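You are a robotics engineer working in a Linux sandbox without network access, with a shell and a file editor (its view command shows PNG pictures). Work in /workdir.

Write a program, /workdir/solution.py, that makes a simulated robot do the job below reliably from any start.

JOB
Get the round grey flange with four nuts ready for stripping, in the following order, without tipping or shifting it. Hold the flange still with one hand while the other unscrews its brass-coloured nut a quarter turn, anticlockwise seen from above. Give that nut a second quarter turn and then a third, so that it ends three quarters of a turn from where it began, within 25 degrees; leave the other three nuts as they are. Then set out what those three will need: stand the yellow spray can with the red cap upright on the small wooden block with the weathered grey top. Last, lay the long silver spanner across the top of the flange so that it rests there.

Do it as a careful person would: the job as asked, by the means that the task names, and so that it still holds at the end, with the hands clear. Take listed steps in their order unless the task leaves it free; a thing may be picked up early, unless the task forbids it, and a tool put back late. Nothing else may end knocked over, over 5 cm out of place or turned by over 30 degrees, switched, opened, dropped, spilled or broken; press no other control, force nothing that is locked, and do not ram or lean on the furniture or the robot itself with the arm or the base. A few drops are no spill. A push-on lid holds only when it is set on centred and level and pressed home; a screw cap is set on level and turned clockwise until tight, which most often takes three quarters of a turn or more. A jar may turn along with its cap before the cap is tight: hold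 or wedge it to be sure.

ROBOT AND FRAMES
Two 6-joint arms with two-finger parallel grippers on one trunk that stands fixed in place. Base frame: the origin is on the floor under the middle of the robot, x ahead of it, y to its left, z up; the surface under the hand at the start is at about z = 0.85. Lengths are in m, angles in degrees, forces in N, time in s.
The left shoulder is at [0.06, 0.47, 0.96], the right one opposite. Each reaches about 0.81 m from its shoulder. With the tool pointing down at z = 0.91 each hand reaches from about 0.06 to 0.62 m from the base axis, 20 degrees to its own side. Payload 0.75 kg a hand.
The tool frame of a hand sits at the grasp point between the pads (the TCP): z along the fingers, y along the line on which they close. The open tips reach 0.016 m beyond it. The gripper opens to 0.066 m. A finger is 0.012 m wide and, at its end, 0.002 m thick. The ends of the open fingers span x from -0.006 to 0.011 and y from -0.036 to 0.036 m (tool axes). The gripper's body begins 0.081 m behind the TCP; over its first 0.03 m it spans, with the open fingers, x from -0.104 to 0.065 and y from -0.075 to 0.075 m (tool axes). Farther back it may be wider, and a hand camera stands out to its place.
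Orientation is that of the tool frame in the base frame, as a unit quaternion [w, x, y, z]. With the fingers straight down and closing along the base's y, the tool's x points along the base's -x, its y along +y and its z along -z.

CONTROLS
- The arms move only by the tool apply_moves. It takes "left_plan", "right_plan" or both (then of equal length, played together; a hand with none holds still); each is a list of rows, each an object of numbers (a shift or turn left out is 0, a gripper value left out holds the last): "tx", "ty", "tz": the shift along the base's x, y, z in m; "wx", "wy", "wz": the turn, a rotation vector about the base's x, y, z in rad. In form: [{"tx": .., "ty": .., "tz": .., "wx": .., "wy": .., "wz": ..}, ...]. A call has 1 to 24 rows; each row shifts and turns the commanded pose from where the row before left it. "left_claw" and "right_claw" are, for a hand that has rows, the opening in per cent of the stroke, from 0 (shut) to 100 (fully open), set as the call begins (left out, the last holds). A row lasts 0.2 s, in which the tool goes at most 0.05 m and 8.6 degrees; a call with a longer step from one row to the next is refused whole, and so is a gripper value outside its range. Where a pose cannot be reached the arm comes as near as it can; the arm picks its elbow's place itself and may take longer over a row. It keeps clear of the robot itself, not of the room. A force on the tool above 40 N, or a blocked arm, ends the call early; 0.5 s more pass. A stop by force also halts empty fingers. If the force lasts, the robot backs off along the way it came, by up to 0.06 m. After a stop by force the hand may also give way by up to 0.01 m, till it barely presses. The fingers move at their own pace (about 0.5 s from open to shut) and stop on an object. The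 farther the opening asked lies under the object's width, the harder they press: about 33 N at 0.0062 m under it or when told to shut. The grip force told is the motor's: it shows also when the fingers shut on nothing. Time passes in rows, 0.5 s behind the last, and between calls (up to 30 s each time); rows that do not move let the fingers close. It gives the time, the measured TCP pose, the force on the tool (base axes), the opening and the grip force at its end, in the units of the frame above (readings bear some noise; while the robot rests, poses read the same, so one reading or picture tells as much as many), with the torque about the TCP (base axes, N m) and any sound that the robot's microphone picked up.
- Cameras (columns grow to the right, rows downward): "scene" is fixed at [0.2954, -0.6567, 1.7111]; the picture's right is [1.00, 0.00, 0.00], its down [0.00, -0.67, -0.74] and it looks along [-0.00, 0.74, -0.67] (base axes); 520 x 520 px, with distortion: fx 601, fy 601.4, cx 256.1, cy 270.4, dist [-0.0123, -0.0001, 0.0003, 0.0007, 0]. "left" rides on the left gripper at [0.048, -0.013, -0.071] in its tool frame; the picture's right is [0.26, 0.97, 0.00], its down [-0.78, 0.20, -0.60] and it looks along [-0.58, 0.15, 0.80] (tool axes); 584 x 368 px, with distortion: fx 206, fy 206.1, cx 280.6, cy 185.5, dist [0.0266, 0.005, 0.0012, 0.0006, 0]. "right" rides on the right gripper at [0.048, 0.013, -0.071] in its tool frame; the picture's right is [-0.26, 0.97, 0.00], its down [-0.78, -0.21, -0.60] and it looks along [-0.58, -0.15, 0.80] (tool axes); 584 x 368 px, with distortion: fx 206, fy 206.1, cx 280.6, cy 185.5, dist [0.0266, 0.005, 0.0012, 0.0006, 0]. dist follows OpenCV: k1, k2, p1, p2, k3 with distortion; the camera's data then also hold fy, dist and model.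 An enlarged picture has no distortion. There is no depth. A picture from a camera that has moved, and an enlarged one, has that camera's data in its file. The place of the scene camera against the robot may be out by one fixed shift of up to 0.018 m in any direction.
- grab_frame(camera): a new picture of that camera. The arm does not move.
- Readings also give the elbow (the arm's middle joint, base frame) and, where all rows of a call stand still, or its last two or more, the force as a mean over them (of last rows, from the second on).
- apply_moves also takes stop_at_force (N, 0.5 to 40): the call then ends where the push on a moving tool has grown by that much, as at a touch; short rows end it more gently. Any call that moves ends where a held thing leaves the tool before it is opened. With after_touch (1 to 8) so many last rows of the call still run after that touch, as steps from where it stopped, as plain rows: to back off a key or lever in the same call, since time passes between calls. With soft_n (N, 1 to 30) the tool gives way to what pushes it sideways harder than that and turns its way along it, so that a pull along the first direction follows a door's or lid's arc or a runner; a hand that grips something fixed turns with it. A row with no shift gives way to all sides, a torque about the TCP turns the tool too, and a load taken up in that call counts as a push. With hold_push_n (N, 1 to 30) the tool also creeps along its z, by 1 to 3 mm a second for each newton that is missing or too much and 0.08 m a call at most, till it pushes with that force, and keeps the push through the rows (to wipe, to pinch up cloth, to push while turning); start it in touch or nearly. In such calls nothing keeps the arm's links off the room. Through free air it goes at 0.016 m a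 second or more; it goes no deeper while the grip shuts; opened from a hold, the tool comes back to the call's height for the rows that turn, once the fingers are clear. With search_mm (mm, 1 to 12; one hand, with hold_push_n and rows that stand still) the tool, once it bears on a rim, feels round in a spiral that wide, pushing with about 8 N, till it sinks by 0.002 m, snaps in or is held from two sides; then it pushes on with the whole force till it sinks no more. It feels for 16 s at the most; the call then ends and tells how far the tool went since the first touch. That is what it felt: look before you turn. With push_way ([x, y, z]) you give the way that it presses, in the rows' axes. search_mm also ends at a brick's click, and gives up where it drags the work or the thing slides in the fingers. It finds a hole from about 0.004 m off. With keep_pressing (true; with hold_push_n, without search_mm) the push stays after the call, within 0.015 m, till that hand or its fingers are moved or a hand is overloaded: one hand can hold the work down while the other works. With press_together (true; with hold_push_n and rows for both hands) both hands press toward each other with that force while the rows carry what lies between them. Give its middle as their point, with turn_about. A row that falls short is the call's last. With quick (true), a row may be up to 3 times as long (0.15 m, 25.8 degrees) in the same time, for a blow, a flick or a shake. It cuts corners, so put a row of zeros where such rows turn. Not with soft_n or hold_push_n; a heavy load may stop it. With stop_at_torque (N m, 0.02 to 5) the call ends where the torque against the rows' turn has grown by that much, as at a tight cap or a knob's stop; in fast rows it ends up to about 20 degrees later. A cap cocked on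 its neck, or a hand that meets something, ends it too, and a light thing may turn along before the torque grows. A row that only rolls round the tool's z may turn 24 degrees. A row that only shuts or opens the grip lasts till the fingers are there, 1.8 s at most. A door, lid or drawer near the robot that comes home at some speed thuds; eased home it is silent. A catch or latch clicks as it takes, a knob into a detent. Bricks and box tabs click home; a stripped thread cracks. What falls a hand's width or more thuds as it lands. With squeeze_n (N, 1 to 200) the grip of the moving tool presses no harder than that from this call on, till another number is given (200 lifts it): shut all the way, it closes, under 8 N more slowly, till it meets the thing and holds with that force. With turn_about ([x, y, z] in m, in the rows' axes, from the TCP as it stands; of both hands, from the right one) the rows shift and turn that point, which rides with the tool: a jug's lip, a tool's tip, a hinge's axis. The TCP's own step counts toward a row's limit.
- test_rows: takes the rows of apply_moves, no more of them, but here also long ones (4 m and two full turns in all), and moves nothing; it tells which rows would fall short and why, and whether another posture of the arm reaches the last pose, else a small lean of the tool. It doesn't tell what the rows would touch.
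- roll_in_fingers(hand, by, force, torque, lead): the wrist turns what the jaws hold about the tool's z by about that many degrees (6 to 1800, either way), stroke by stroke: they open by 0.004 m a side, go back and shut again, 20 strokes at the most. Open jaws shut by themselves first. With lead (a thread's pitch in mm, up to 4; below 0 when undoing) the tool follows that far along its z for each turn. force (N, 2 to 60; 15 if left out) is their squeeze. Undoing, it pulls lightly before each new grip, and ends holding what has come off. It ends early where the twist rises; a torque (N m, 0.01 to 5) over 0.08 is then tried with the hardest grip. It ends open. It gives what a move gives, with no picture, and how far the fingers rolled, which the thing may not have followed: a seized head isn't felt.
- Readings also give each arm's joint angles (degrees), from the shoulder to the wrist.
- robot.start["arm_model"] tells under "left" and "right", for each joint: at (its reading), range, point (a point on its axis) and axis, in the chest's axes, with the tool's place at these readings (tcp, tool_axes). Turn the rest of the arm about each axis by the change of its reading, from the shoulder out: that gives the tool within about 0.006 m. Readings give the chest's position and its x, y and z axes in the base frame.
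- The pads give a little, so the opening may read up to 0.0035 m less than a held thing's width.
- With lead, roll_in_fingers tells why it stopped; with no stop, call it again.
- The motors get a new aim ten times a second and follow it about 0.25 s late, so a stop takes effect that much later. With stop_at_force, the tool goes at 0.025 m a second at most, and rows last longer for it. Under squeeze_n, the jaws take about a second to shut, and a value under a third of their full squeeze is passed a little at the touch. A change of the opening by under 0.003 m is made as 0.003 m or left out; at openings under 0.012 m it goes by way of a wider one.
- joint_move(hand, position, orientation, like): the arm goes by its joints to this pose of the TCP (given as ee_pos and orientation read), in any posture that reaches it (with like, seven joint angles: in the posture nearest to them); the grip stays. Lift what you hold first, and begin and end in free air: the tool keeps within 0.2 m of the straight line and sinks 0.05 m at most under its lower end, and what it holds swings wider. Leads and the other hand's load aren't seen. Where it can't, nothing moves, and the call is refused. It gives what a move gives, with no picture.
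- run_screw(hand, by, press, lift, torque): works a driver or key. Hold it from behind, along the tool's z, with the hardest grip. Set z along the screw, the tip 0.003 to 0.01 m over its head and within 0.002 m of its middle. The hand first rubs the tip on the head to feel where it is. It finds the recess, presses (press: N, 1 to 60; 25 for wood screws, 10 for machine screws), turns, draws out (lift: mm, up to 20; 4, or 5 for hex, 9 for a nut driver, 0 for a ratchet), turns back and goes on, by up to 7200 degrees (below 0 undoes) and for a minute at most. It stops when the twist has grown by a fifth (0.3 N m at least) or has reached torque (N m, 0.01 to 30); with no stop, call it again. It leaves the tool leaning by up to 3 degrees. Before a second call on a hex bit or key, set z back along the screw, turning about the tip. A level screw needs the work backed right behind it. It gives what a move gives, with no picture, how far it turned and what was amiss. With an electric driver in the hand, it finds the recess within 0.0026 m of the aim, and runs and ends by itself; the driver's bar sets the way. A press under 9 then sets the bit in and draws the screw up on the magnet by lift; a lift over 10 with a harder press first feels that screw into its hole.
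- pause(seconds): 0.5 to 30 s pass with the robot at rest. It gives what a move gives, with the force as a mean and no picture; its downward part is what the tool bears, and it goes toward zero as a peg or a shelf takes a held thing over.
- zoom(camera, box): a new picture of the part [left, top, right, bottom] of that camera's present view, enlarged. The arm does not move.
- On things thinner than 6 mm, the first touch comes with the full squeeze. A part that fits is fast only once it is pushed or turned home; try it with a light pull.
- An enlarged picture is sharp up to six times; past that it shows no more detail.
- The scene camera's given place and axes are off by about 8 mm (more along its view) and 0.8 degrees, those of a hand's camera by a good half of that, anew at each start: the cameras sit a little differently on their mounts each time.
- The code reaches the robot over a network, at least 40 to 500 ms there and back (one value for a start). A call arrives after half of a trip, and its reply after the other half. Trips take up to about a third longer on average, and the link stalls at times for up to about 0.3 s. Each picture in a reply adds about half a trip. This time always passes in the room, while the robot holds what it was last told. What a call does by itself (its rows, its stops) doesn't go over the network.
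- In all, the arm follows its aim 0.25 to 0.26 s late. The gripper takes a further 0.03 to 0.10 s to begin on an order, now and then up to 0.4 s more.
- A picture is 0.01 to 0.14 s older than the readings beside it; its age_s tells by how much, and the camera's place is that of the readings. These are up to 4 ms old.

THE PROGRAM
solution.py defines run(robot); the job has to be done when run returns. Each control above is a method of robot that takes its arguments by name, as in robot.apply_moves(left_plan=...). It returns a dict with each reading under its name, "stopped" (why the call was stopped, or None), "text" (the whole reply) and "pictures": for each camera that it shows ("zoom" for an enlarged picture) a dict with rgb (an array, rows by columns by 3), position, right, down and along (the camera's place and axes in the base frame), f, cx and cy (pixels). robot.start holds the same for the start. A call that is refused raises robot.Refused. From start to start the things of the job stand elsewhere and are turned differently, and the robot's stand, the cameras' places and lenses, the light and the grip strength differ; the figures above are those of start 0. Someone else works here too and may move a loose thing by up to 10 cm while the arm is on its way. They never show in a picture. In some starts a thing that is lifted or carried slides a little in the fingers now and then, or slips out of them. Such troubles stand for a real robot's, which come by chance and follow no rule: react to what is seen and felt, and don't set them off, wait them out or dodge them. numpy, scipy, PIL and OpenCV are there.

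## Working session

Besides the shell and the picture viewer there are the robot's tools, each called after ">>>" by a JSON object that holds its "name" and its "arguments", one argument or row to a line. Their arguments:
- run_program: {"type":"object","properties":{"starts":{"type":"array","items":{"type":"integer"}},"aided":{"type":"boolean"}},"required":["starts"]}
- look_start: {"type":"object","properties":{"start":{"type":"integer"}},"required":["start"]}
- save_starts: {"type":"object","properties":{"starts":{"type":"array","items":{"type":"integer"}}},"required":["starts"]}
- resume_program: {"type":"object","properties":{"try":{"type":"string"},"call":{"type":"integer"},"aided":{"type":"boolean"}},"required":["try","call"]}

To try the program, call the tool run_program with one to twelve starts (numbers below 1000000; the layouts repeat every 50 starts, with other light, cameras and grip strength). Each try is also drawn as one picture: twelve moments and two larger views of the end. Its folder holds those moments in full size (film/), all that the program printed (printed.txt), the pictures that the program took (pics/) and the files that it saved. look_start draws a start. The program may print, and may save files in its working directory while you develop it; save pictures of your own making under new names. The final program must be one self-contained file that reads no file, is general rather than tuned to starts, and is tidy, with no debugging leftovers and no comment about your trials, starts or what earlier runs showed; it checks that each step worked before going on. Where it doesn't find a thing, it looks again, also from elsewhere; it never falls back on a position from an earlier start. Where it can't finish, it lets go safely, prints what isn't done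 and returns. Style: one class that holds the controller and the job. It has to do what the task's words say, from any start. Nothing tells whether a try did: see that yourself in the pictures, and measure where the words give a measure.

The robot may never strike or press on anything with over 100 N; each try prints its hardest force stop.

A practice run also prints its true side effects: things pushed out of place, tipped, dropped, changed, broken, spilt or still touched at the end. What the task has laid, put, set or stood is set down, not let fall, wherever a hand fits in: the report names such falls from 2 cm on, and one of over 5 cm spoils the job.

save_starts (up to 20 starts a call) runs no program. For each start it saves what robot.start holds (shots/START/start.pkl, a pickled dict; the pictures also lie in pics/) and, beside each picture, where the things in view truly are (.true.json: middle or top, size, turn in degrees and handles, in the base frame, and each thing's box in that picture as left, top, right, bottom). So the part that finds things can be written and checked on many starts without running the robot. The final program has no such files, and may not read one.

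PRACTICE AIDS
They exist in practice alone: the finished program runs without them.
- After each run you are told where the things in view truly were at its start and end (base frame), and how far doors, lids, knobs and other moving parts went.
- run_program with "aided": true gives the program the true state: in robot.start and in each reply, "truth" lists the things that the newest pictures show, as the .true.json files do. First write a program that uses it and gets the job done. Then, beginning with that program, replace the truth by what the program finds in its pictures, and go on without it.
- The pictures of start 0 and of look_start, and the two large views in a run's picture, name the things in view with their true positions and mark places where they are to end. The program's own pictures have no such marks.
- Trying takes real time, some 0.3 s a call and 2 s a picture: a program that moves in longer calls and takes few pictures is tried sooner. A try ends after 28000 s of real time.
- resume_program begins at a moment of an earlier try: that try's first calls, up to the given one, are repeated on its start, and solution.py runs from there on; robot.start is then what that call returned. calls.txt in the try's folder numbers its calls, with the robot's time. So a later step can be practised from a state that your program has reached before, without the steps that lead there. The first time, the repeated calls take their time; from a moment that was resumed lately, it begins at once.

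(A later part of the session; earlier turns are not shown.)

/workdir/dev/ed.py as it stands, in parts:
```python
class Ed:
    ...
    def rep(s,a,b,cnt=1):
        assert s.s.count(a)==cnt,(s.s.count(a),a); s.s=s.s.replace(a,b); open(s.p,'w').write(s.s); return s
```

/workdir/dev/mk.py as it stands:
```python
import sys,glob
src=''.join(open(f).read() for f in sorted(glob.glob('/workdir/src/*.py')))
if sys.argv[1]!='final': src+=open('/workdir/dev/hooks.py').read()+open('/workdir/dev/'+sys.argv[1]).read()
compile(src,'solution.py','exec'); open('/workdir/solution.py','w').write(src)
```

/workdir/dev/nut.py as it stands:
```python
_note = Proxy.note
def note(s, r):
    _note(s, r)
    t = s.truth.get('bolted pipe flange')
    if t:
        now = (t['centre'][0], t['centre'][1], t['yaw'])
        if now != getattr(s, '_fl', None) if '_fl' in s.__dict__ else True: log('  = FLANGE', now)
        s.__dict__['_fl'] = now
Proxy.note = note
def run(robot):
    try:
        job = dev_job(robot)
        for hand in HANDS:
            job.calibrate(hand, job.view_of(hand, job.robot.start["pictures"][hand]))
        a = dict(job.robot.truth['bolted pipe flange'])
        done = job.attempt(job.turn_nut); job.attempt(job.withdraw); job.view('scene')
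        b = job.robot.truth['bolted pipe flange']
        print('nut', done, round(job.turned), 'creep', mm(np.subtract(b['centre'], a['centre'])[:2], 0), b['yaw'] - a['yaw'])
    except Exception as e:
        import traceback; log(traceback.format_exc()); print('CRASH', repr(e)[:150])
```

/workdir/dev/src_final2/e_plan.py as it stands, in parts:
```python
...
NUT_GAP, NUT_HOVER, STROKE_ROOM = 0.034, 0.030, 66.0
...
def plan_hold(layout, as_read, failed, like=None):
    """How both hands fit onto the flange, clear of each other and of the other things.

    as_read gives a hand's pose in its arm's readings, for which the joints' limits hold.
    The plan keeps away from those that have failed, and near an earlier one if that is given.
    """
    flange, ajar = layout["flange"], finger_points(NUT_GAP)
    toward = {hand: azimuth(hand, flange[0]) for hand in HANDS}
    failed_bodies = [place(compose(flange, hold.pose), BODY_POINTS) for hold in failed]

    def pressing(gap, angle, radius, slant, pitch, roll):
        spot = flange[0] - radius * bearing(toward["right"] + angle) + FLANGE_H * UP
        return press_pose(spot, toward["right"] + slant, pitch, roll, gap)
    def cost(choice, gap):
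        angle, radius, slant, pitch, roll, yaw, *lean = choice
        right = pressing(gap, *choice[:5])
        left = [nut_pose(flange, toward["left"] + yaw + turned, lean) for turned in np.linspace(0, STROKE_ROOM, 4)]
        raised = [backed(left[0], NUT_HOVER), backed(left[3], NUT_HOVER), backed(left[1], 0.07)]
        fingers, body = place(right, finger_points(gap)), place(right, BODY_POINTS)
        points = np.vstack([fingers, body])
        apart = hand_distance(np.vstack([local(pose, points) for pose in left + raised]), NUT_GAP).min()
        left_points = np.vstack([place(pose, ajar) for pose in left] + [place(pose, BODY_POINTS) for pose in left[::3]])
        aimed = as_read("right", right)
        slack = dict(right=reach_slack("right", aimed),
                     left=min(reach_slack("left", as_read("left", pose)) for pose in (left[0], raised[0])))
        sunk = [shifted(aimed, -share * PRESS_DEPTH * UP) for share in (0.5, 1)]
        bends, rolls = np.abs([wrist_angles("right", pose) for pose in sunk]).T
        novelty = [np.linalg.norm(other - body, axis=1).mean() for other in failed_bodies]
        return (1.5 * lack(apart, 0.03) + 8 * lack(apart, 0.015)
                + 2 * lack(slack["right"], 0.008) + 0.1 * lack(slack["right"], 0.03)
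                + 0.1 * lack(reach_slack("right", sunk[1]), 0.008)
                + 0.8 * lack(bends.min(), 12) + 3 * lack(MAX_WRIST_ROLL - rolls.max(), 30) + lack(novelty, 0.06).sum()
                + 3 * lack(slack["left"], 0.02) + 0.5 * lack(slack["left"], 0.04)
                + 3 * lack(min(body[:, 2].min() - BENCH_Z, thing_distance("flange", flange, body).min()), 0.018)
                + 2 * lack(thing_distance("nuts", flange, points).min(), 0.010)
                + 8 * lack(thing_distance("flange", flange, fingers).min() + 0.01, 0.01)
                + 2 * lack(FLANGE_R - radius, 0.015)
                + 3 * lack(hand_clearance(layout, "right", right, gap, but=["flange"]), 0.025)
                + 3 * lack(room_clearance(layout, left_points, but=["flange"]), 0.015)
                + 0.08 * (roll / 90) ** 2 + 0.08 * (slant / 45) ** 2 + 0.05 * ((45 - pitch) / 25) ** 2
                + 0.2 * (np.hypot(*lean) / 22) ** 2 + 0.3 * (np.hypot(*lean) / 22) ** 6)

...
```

```bash
cd /workdir && python3 - <<'E'
import sys; sys.path.insert(0,'dev')
from ed import Ed
e=Ed('src/e_plan.py')
e.rep("                + 0.2 * (np.hypot(*lean) / 22) ** 2 +", "                + 0.15 * np.sin(np.radians(yaw + STROKE_ROOM / 2)) ** 2\n                + 0.2 * (np.hypot(*lean) / 22) ** 2 +")
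e.rep("""    as_read gives a hand's pose in its arm's readings, for which the joints' limits hold.
""","""    The left fingers close across their arm's reach where they can: that way the arm gives, not the flange.
    as_read gives a hand's pose in its arm's readings, for which the joints' limits hold.
""")
E
diff -r dev/src_final2 src; python3 dev/mk.py nut.py
```

```text
diff -r dev/src_final2/e_plan.py src/e_plan.py
41a42
>     The left fingers close across their arm's reach where they can: that way the arm gives, not the flange.
79a81
>                 + 0.15 * np.sin(np.radians(yaw + STROKE_ROOM / 2)) ** 2
```

>>> {"name": "run_program", "arguments": {
  "starts": [1188,585,757,514,1029],
  "aided": true
}}

```text
start 1188: the program ran to its end; ended at 210 s after 156 calls; force stops 0; side effects: none; picture: runs/050_start1188/film.png
truly, at the start (base frame, m): bolted pipe flange middle [0.499, 0.144, 0.867], turned -56.0 degrees; brass flange nut middle [0.509, 0.197, 0.896], turned to 1080.0 degrees (shut 0.0, open 1440.0); rust remover middle [0.352, -0.27, 0.967], turned 159.0 degrees; weathered block middle [0.267, -0.133, 0.87], turned 160.0 degrees; bench spanner middle [0.415, 0.438, 0.853], turned -76.0 degrees; zinc flange nut middle [0.446, 0.154, 0.891], turned to -0.0 degrees (shut 0.0, open 1440.0); nut collar middle [0.509, 0.197, 0.89], slid to 0.0053 (shut -0.001, open 0.009); impact wrench socket middle [0.568, -0.622, 1.087], turned to 0.0 degrees (shut 0.0, open 360.0); black flange nut middle [0.489, 0.091, 0.891], turned to -0.0 degrees (shut 0.0, open 1440.0); bracket with rivet middle [0.53, 0.39, 0.885], turned 90.0 degrees; rusty flange nut middle [0.552, 0.134, 0.891], turned to -0.0 degrees (shut 0.0, open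 1440.0); first brass screw middle [0.54, -0.35, 0.931], slid to 0.0 (shut 0.0, open 0.029); trigger middle [0.641, -0.516, 1.029], slid to -0.0 (shut 0.0, open 0.008); second brass screw middle [0.54, -0.27, 0.931], slid to 0.0 (shut 0.0, open 0.029); trigger middle [0.641, -0.624, 1.029], slid to -0.0 (shut 0.0, open 0.008); cordless riveter middle [0.65, -0.515, 1.012], turned -179.0 degrees
truly, at the end (base frame, m): bolted pipe flange middle [0.499, 0.144, 0.867], turned -56.0 degrees; brass flange nut middle [0.509, 0.197, 0.898], turned to 1347.8 degrees (shut 0.0, open 1440.0); rust remover middle [0.352, -0.27, 0.967], turned 159.0 degrees; weathered block middle [0.267, -0.133, 0.87], turned 160.0 degrees; bench spanner middle [0.415, 0.438, 0.853], turned -76.0 degrees; impact wrench socket middle [0.568, -0.622, 1.087], turned to 0.0 degrees (shut 0.0, open 360.0); impact driver chuck middle [0.606, -0.732, 1.087], turned to 0.0 degrees (shut 0.0, open 360.0); bracket with rivet middle [0.53, 0.39, 0.885], turned 90.0 degrees; zinc flange nut middle [0.446, 0.154, 0.891], turned to -0.0 degrees (shut 0.0, open 1440.0); nut collar middle [0.446, 0.154, 0.885], slid to -0.0 (shut -0.001, open 0.009); nut collar middle [0.509, 0.197, 0.892], slid to 0.0066 (shut -0.001, open 0.009); trigger middle [0.641, -0.516, 1.029], slid to -0.0 (shut 0.0, open 0.008); trigger middle [0.641, -0.624, 1.029], slid to -0.0 (shut 0.0, open 0.008); impact wrench middle [0.666, -0.625, 1.019], turned 178.0 degrees; cable splice middle [0.51, 0.57, 0.857], turned 90.0 degrees; cordless drill chuck middle [0.586, -0.838, 1.087], turned to 0.0 degrees (shut 0.0, open 360.0)
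truly, parts that move: brass flange nut turns from 0 (shut) to 1440 (open) degrees: 1080 at the start, 1079.6 to 1347.8 on the way, 1347.8 at the end; zinc flange nut turns from 0 (shut) to 1440 (open) degrees: -0 at the start, -0 to -0 on the way, -0 at the end; nut collar slides from -1 (shut) to 9 (open) mm: 5.3 at the start, -0 to 6.6 on the way, 6.6 at the end; impact wrench socket turns from 0 (shut) to 360 (open) degrees: 0 at the start, 0 to 0 on the way, 0 at the end; black flange nut turns from 0 (shut) to 1440 (open) degrees: -0 at the start, -0 to -0 on the way, -0 at the end; rusty flange nut turns from 0 (shut) to 1440 (open) degrees: -0 at the start, -0 to -0 on the way, -0 at the end; first brass screw slides from 0 (shut) to 29 (open) mm: 0 at the start, 0 to 0 on the way, 0 at the end; trigger slides from 0 (shut) to 8 (open) mm: -0 at the start, -0 to -0 on the way, -0 at the end
nut True 269 creep [0 0] 0.0

start 585: the program ran to its end; ended at 448 s after 238 calls; force stops 25, the hardest at 40 N; side effects: none; picture: runs/050_start585/film.png
truly, at the start (base frame, m): bolted pipe flange middle [0.628, 0.14, 0.867], turned -68.0 degrees; brass flange nut middle [0.649, 0.19, 0.896], turned to 1080.0 degrees (shut 0.0, open 1440.0); rust remover middle [0.442, -0.293, 0.967], turned 150.0 degrees; weathered block middle [0.321, -0.091, 0.87], turned 83.0 degrees; bench spanner middle [0.328, 0.401, 0.853], turned 125.0 degrees; zinc flange nut middle [0.578, 0.161, 0.891], turned to -0.0 degrees (shut 0.0, open 1440.0); inner nail middle [0.59, -0.1, 0.93], slid to 0.0 (shut 0.0, open 0.03); outer nail middle [0.59, -0.03, 0.93], slid to 0.0 (shut 0.0, open 0.03); bracket with rivet middle [0.58, 0.39, 0.885], turned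 90.0 degrees; black screw middle [0.59, -0.19, 0.902], slid to 0.029 (shut 0.0, open 0.029); black flange nut middle [0.607, 0.09, 0.891], turned to -0.0 degrees (shut 0.0, open 1440.0); nut collar middle [0.607, 0.09, 0.885], slid to -0.0 (shut -0.001, open 0.009); pine trial beam middle [0.59, -0.19, 0.885], turned 90.0 degrees; second brass screw middle [0.59, -0.27, 0.931], slid to 0.0 (shut 0.0, open 0.029); rusty flange nut middle [0.678, 0.119, 0.891], turned to -0.0 degrees (shut 0.0, open 1440.0); nut collar middle [0.678, 0.119, 0.885], slid to -0.0 (shut -0.001, open 0.009)
truly, at the end (base frame, m): bolted pipe flange middle [0.631, 0.143, 0.867], turned -69.0 degrees; brass flange nut middle [0.653, 0.193, 0.898], turned to 1347.3 degrees (shut 0.0, open 1440.0); rust remover middle [0.442, -0.293, 0.967], turned 150.0 degrees; weathered block middle [0.321, -0.091, 0.87], turned 83.0 degrees; bench spanner middle [0.328, 0.401, 0.853], turned 125.0 degrees; impact wrench socket middle [0.618, -0.622, 1.087], turned to 0.0 degrees (shut 0.0, open 360.0); impact driver chuck middle [0.656, -0.732, 1.087], turned to 0.0 degrees (shut 0.0, open 360.0); bracket with rivet middle [0.58, 0.39, 0.885], turned 90.0 degrees; trigger middle [0.691, -0.624, 1.029], slid to -0.0 (shut 0.0, open 0.008); first brass screw middle [0.59, -0.35, 0.931], slid to 0.0 (shut 0.0, open 0.029); cordless drill chuck middle [0.636, -0.838, 1.087], turned to 0.0 degrees (shut 0.0, open 360.0); impact wrench middle [0.716, -0.625, 1.019], turned 178.0 degrees
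truly, parts that move: brass flange nut turns from 0 (shut) to 1440 (open) degrees: 1080 at the start, 1079.9 to 1347.3 on the way, 1347.3 at the end; zinc flange nut turns from 0 (shut) to 1440 (open) degrees: -0 at the start, -0 to -0 on the way, -0 at the end; inner nail slides from 0 (shut) to 30 (open) mm: 0 at the start, 0 to 0 on the way, 0 at the end; outer nail slides from 0 (shut) to 30 (open) mm: 0 at the start, 0 to 0 on the way, 0 at the end; black screw slides from 0 (shut) to 29 (open) mm: 29 at the start, 29 to 29 on the way, 29 at the end; black flange nut turns from 0 (shut) to 1440 (open) degrees: -0 at the start, -0 to -0 on the way, -0 at the end; nut collar slides from -1 (shut) to 9 (open) mm: -0 at the start, -0 to 6.5 on the way, -0 at the end; second brass screw slides from 0 (shut) to 29 (open) mm: 0 at the start, 0 to 0 on the way, 0 at the end
Trouble: the right hand missed the flange.
nut True 270 creep [3 3] -1.0

start 757: the program ran to its end; ended at 270 s after 169 calls; force stops 0; side effects: none; picture: runs/050_start757/film.png
truly, at the start (base frame, m): bolted pipe flange middle [0.553, 0.119, 0.867], turned 90.0 degrees; brass flange nut middle [0.515, 0.081, 0.896], turned to 1080.0 degrees (shut 0.0, open 1440.0); rust remover middle [0.42, -0.241, 0.967], turned -78.0 degrees; weathered block middle [0.396, -0.09, 0.87], turned -46.0 degrees; bench spanner middle [0.318, 0.364, 0.853], turned -7.0 degrees; rusty flange nut middle [0.515, 0.157, 0.891], turned to -0.0 degrees (shut 0.0, open 1440.0); nut collar middle [0.515, 0.157, 0.885], slid to -0.0 (shut -0.001, open 0.009); inner nail middle [0.54, -0.1, 0.93], slid to 0.0 (shut 0.0, open 0.03); outer nail middle [0.54, -0.03, 0.93], slid to 0.0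 (shut 0.0, open 0.03); nut collar middle [0.515, 0.081, 0.89], slid to 0.0053 (shut -0.001, open 0.009); black screw middle [0.54, -0.19, 0.902], slid to 0.029 (shut 0.0, open 0.029); second brass screw middle [0.54, -0.27, 0.931], slid to 0.0 (shut 0.0, open 0.029); pine trial beam middle [0.54, -0.19, 0.885], turned 90.0 degrees; black flange nut middle [0.591, 0.157, 0.891], turned to -0.0 degrees (shut 0.0, open 1440.0); nut collar middle [0.591, 0.157, 0.885], slid to -0.0 (shut -0.001, open 0.009); zinc flange nut middle [0.591, 0.081, 0.891], turned to -0.0 degrees (shut 0.0, open 1440.0)
truly, at the end (base frame, m): bolted pipe flange middle [0.554, 0.119, 0.867], turned 90.0 degrees; brass flange nut middle [0.515, 0.081, 0.898], turned to 1349.0 degrees (shut 0.0, open 1440.0); rust remover middle [0.42, -0.241, 0.967], turned -78.0 degrees; weathered block middle [0.396, -0.09, 0.87], turned -46.0 degrees; bench spanner middle [0.318, 0.364, 0.853], turned -7.0 degrees; impact wrench socket middle [0.568, -0.622, 1.087], turned to 0.0 degrees (shut 0.0, open 360.0); impact driver chuck middle [0.606, -0.732, 1.087], turned to 0.0 degrees (shut 0.0, open 360.0); trigger middle [0.641, -0.624, 1.029], slid to -0.0 (shut 0.0, open 0.008); bracket with rivet middle [0.53, 0.39, 0.885], turned 90.0 degrees; impact wrench middle [0.666, -0.625, 1.019], turned 178.0 degrees; cordless drill chuck middle [0.586, -0.838, 1.087], turned to 0.0 degrees (shut 0.0, open 360.0); cordless riveter middle [0.65, -0.515, 1.012], turned -179.0 degrees; trigger middle [0.641, -0.734, 1.029], slid to -0.0 (shut 0.0, open 0.008); first brass screw middle [0.54, -0.35, 0.931], slid to 0.0 (shut 0.0, open 0.029); rusty flange nut middle [0.516, 0.158, 0.891], turned to -0.0 degrees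 (shut 0.0, open 1440.0); nut collar middle [0.516, 0.158, 0.885], slid to -0.0 (shut -0.001, open 0.009)
truly, parts that move: brass flange nut turns from 0 (shut) to 1440 (open) degrees: 1080 at the start, 1079.9 to 1349.1 on the way, 1349 at the end; rusty flange nut turns from 0 (shut) to 1440 (open) degrees: -0 at the start, -0 to -0 on the way, -0 at the end; nut collar slides from -1 (shut) to 9 (open) mm: -0 at the start, -0 to 6.6 on the way, -0 at the end; inner nail slides from 0 (shut) to 30 (open) mm: 0 at the start, 0 to 0 on the way, 0 at the end; outer nail slides from 0 (shut) to 30 (open) mm: 0 at the start, 0 to 0 on the way, 0 at the end; black screw slides from 0 (shut) to 29 (open) mm: 29 at the start, 29 to 29 on the way, 29 at the end; second brass screw slides from 0 (shut) to 29 (open) mm: 0 at the start, 0 to 0 on the way, 0 at the end; black flange nut turns from 0 (shut) to 1440 (open) degrees: -0 at the start, -0 to -0 on the way, -0 at the end
nut True 271 creep [1 0] 0.0

start 514: the program ran to its end; ended at 331 s after 177 calls; force stops 0; side effects: none; picture: runs/050_start514/film.png
truly, at the start (base frame, m): bolted pipe flange middle [0.587, 0.143, 0.867], turned 76.0 degrees; brass flange nut middle [0.541, 0.115, 0.896], turned to 1080.0 degrees (shut 0.0, open 1440.0); rust remover middle [0.287, -0.217, 0.967], turned 129.0 degrees; weathered block middle [0.28, -0.02, 0.87], turned 29.0 degrees; bench spanner middle [0.261, 0.233, 0.853], turned -101.0 degrees; inner nail middle [0.54, -0.1, 0.93], slid to 0.0 (shut 0.0, open 0.03); outer nail middle [0.54, -0.03, 0.93], slid to 0.0 (shut 0.0, open 0.03); nut collar middle [0.541, 0.115, 0.89], slid to 0.0053 (shut -0.001, open 0.009); rusty flange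 nut middle [0.559, 0.189, 0.891], turned to -0.0 degrees (shut 0.0, open 1440.0); nut collar middle [0.559, 0.189, 0.885], slid to -0.0 (shut -0.001, open 0.009); black screw middle [0.54, -0.19, 0.902], slid to 0.029 (shut 0.0, open 0.029); pine trial beam middle [0.54, -0.19, 0.885], turned 90.0 degrees; second brass screw middle [0.54, -0.27, 0.931], slid to 0.0 (shut 0.0, open 0.029); zinc flange nut middle [0.615, 0.097, 0.891], turned to -0.0 degrees (shut 0.0, open 1440.0); nut collar middle [0.615, 0.097, 0.885], slid to -0.0 (shut -0.001, open 0.009); black flange nut middle [0.633, 0.171, 0.891], turned to -0.0 degrees (shut 0.0, open 1440.0)
truly, at the end (base frame, m): bolted pipe flange middle [0.587, 0.143, 0.867], turned 76.0 degrees; brass flange nut middle [0.541, 0.115, 0.898], turned to 1349.2 degrees (shut 0.0, open 1440.0); rust remover middle [0.364, -0.211, 0.968], turned 122.0 degrees; weathered block middle [0.28, -0.02, 0.87], turned 29.0 degrees; bench spanner middle [0.261, 0.233, 0.853], turned -101.0 degrees; impact wrench socket middle [0.568, -0.622, 1.087], turned to 0.0 degrees (shut 0.0, open 360.0); impact driver chuck middle [0.606, -0.732, 1.087], turned to 0.0 degrees (shut 0.0, open 360.0); trigger middle [0.641, -0.516, 1.029], slid to -0.0 (shut 0.0, open 0.008); trigger middle [0.641, -0.624, 1.029], slid to -0.0 (shut 0.0, open 0.008); bracket with rivet middle [0.53, 0.39, 0.885], turned 90.0 degrees; impact wrench middle [0.666, -0.625, 1.019], turned 178.0 degrees; cordless drill chuck middle [0.586, -0.838, 1.087], turned to 0.0 degrees (shut 0.0, open 360.0); cordless riveter middle [0.65, -0.515, 1.012], turned -179.0 degrees; trigger middle [0.641, -0.734, 1.029], slid to -0.0 (shut 0.0, open 0.008); first brass screw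 middle [0.54, -0.35, 0.931], slid to 0.0 (shut 0.0, open 0.029); direction switch middle [0.662, -0.741, 1.051], slid to 0.006 (shut -0.006, open 0.006)
truly, parts that move: brass flange nut turns from 0 (shut) to 1440 (open) degrees: 1080 at the start, 1080 to 1349.2 on the way, 1349.2 at the end; inner nail slides from 0 (shut) to 30 (open) mm: 0 at the start, 0 to 0 on the way, 0 at the end; outer nail slides from 0 (shut) to 30 (open) mm: 0 at the start, 0 to 0 on the way, 0 at the end; nut collar slides from -1 (shut) to 9 (open) mm: 5.3 at the start, -0 to 6.6 on the way, -0 at the end; rusty flange nut turns from 0 (shut) to 1440 (open) degrees: -0 at the start, -0 to -0 on the way, -0 at the end; black screw slides from 0 (shut) to 29 (open) mm: 29 at the start, 29 to 29 on the way, 29 at the end; second brass screw slides from 0 (shut) to 29 (open) mm: 0 at the start, 0 to 0 on the way, 0 at the end; zinc flange nut turns from 0 (shut) to 1440 (open) degrees: -0 at the start, -0 to -0 on the way, -0 at the end
nut True 270 creep [0 0] 0.0

start 1029: the program ran to its end; ended at 252 s after 157 calls; force stops 0; side effects: none; picture: runs/050_start1029/film.png
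truly, at the start (base frame, m): bolted pipe flange middle [0.56, 0.141, 0.867], turned 123.0 degrees; brass flange nut middle [0.549, 0.088, 0.896], turned to 1080.0 degrees (shut 0.0, open 1440.0); rust remover middle [0.364, -0.336, 0.967], turned 75.0 degrees; weathered block middle [0.299, -0.132, 0.87], turned -67.0 degrees; bench spanner middle [0.321, 0.298, 0.853], turned -99.0 degrees; rusty flange nut middle [0.507, 0.152, 0.891], turned to -0.0 degrees (shut 0.0, open 1440.0); nut collar middle [0.507, 0.152, 0.885], slid to -0.0 (shut -0.001, open 0.009); inner nail middle [0.54, -0.1, 0.93], slid to 0.0 (shut 0.0, open 0.03); outer nail middle [0.54, -0.03, 0.93], slid to 0.0 (shut 0.0, open 0.03); nut collar middle [0.549, 0.088, 0.89], slid to 0.0053 (shut -0.001, open 0.009); black flange nut middle [0.571, 0.194, 0.891], turned to -0.0 degrees (shut 0.0, open 1440.0); nut collar middle [0.571, 0.194, 0.885], slid to -0.0 (shut -0.001, open 0.009); black screw middle [0.54, -0.19, 0.902], slid to 0.029 (shut 0.0, open 0.029); pine trial beam middle [0.54, -0.19, 0.885], turned 90.0 degrees; second brass screw middle [0.54, -0.27, 0.931], slid to 0.0 (shut 0.0, open 0.029); zinc flange nut middle [0.613, 0.13, 0.891], turned to -0.0 degrees (shut 0.0, open 1440.0)
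truly, at the end (base frame, m): bolted pipe flange middle [0.56, 0.142, 0.867], turned 123.0 degrees; brass flange nut middle [0.549, 0.089, 0.898], turned to 1348.0 degrees (shut 0.0, open 1440.0); rust remover middle [0.364, -0.336, 0.967], turned 75.0 degrees; weathered block middle [0.299, -0.132, 0.87], turned -67.0 degrees; bench spanner middle [0.321, 0.298, 0.853], turned -99.0 degrees; impact wrench socket middle [0.568, -0.622, 1.087], turned to 0.0 degrees (shut 0.0, open 360.0); impact driver chuck middle [0.606, -0.732, 1.087], turned to 0.0 degrees (shut 0.0, open 360.0); bracket with rivet middle [0.53, 0.39, 0.885], turned 90.0 degrees; trigger middle [0.641, -0.624, 1.029], slid to -0.0 (shut 0.0, open 0.008); impact wrench middle [0.666, -0.625, 1.019], turned 178.0 degrees; rusty flange nut middle [0.507, 0.153, 0.891], turned to -0.0 degrees (shut 0.0, open 1440.0); nut collar middle [0.507, 0.153, 0.885], slid to -0.0 (shut -0.001, open 0.009); first brass screw middle [0.54, -0.35, 0.931], slid to 0.0 (shut 0.0, open 0.029); cordless riveter middle [0.65, -0.515, 1.012], turned -179.0 degrees; cordless drill chuck middle [0.586, -0.838, 1.087], turned to 0.0 degrees (shut 0.0, open 360.0); trigger middle [0.641, -0.734, 1.029], slid to -0.0 (shut 0.0, open 0.008)
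truly, parts that move: brass flange nut turns from 0 (shut) to 1440 (open) degrees: 1080 at the start, 1079.8 to 1348 on the way, 1348 at the end; rusty flange nut turns from 0 (shut) to 1440 (open) degrees: -0 at the start, -0 to -0 on the way, -0 at the end; nut collar slides from -1 (shut) to 9 (open) mm: -0 at the start, -0 to 6.6 on the way, -0 at the end; inner nail slides from 0 (shut) to 30 (open) mm: 0 at the start, 0 to 0 on the way, 0 at the end; outer nail slides from 0 (shut) to 30 (open) mm: 0 at the start, 0 to 0 on the way, 0 at the end; black flange nut turns from 0 (shut) to 1440 (open) degrees: -0 at the start, -0 to -0 on the way, -0 at the end; black screw slides from 0 (shut) to 29 (open) mm: 29 at the start, 29 to 29 on the way, 29 at the end; second brass screw slides from 0 (shut) to 29 (open) mm: 0 at the start, 0 to 0 on the way, 0 at the end
nut True 271 creep [0 1] 0.0
```

```bash
cd /workdir && python3 dev/mk.py final && md5sum solution.py && for d in runs/049_start*; do echo $d; grep -E "FLANGE|plan_hold|hold miss|!!!" $d/log.txt | cut -c1-200; done
```

```text
49910d6748642baee81160d65168388b  solution.py
runs/049_start*grep: runs/049_start*/log.txt: No such file or directory
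```

```bash
cd /workdir && md5sum solution.py && rm -rf dev/src_final3 && cp -r src dev/src_final3 && grep -A1 -E "FLANGE" runs/050_start585/log.txt | grep -v '^--' | cut -c1-190; grep -E "plan_hold|hold miss|!!!" runs/050_start585/log.txt | cut -c1-190; grep -A3 "== press_flange" runs/050_start585/log.txt | grep "^#.* R14" | cut -c1-150 | awk '{print $1,$6,$7,$8,$14,$15,$16,$17}' | tr '\n' ';'
```

```text
49910d6748642baee81160d65168388b  solution.py
  = FLANGE (0.628, 0.14, -68.0)
  v000_left
  = FLANGE (0.629, 0.141, -68.0)
#29 t106 L10 [639.1 205.8 949.1] cmd [47.3 -35.5 -40.3] 12d err [1.1 0.5 -3.1] rot 0.9 F [-35 14 -7] gap 34.0 0N o [924.7] 13 
  = FLANGE (0.629, 0.141, -69.0)
#75 t159 L6 [650.1 199.7 907.2] cmd [0.0 0.0 0.0] 32d err [0.5 -0.4 -1.6] rot 1.1 F [-2 2 2] gap 20.1 34N o [925.1] 14 
  = FLANGE (0.629, 0.142, -68.0)
#108 t200 L1 left_claw=0.0 [648.4 201.8 907.1] cmd [0.0 0.0 0.0] 0d err [-0.1 -0.3 0.5] rot 1.4 F [-32 11 -6] gap 18.8 33N o [925.8] 5 
  = FLANGE (0.629, 0.142, -69.0)
#109 t202 L6 [648.1 200.8 905.6] cmd [0.0 0.0 0.0] 27d err [-0.3 -1.0 -1.5] rot 1.1 F [-7 2 -0] gap 19.8 33N o [925.7] 10 
  = FLANGE (0.63, 0.143, -69.0)
#128 t226 R14 hold_push_n=3 keep_pressing=True [544.0 143.9 924.4] cmd [0.0 0.0 0.0] 0d err [-1.9 1.0 -4.5] rot 3.3 F [-1 6 10] gap 60.7 0N o [908.3] -1 
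  = FLANGE (0.631, 0.143, -69.0)
#207 t398 R2 [542.1 144.6 922.8] cmd [0.0 0.0 0.0] 1d err [-0.1 0.6 -0.4] rot 0.5 F [6 15 -6] gap 61.4 0N o [906.8] 12 
  > plan_hold () -> (1.37, ([-48.6 49.4 71.7] yaw 70.1 tilt 108.0), 0.062, [-13.398  -18.9454], -71.2, [-23.92     0.0641  -7.2112  17.9747  69.638  -41.9937 -13.398  -18.9454])
  > plan_hold () -> (1.173, ([-46.8 49.6 71.6] yaw 68.6 tilt 108.0), 0.062, [-13.4927 -18.9102], -71.27, [-26.132    0.0629 -10.1979  17.9876  69.1623 -41.9745 -13.4927 -18.9102])
  = hold miss [0.2 2.8 1.3] tip r [61.7 1.4] slack [8.0]
!!! Trouble: the right hand missed the flange.
  > plan_hold () -> (1.819, ([-53.8 47.7 69.5] yaw -107.1 tilt 109.1), 0.062, [-12.0343 -20.3214], -65.52, [ -15.6645    0.0653   -5.7083   19.1319 -109.9879  -36.7184  -12.0343  -20.3214])
  > plan_hold () -> (1.518, ([-49.0 53.6 68.7] yaw -108.5 tilt 107.3), 0.062, [-12.0485 -20.3412], -65.72, [ -21.4878    0.0636   -8.5858   17.3423 -113.8531  -36.7391  -12.0485  -20.3412])
  = hold miss [-4.8 7.8 -0.2] tip r [65.2 0.6] slack [5.0]
!!! nut True 270 creep [3 3] -1.0
#23 [544.3 140.0 924.9] err [-0.9 1.9 -9.5];#24 [544.4 140.0 925.1] err [0.1 0.0 0.2];#61 [545.5 141.0 925.2] err [0.5 1.8 -0.2];#95 [547.0 142.6 925.7] err [0.8 1.5 -4.1];#96 [547.2 142.5 925.9] err [0.2 -0.1 0.2];#128 [544.0 143.9 924.4] err [-1.9 1.0 -4.5];#129 [543.8 144.0 924.3] err [-0.2 0.1 -0.1];#164 [542.3 143.9 922.9] err [-0.9 1.0 -15.7];#165 [542.4 143.9 922.9] err [0.1 0.0 0.0];#208 [541.8 146.5 922.6] err [-0.3 1.9 -0.2];
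```

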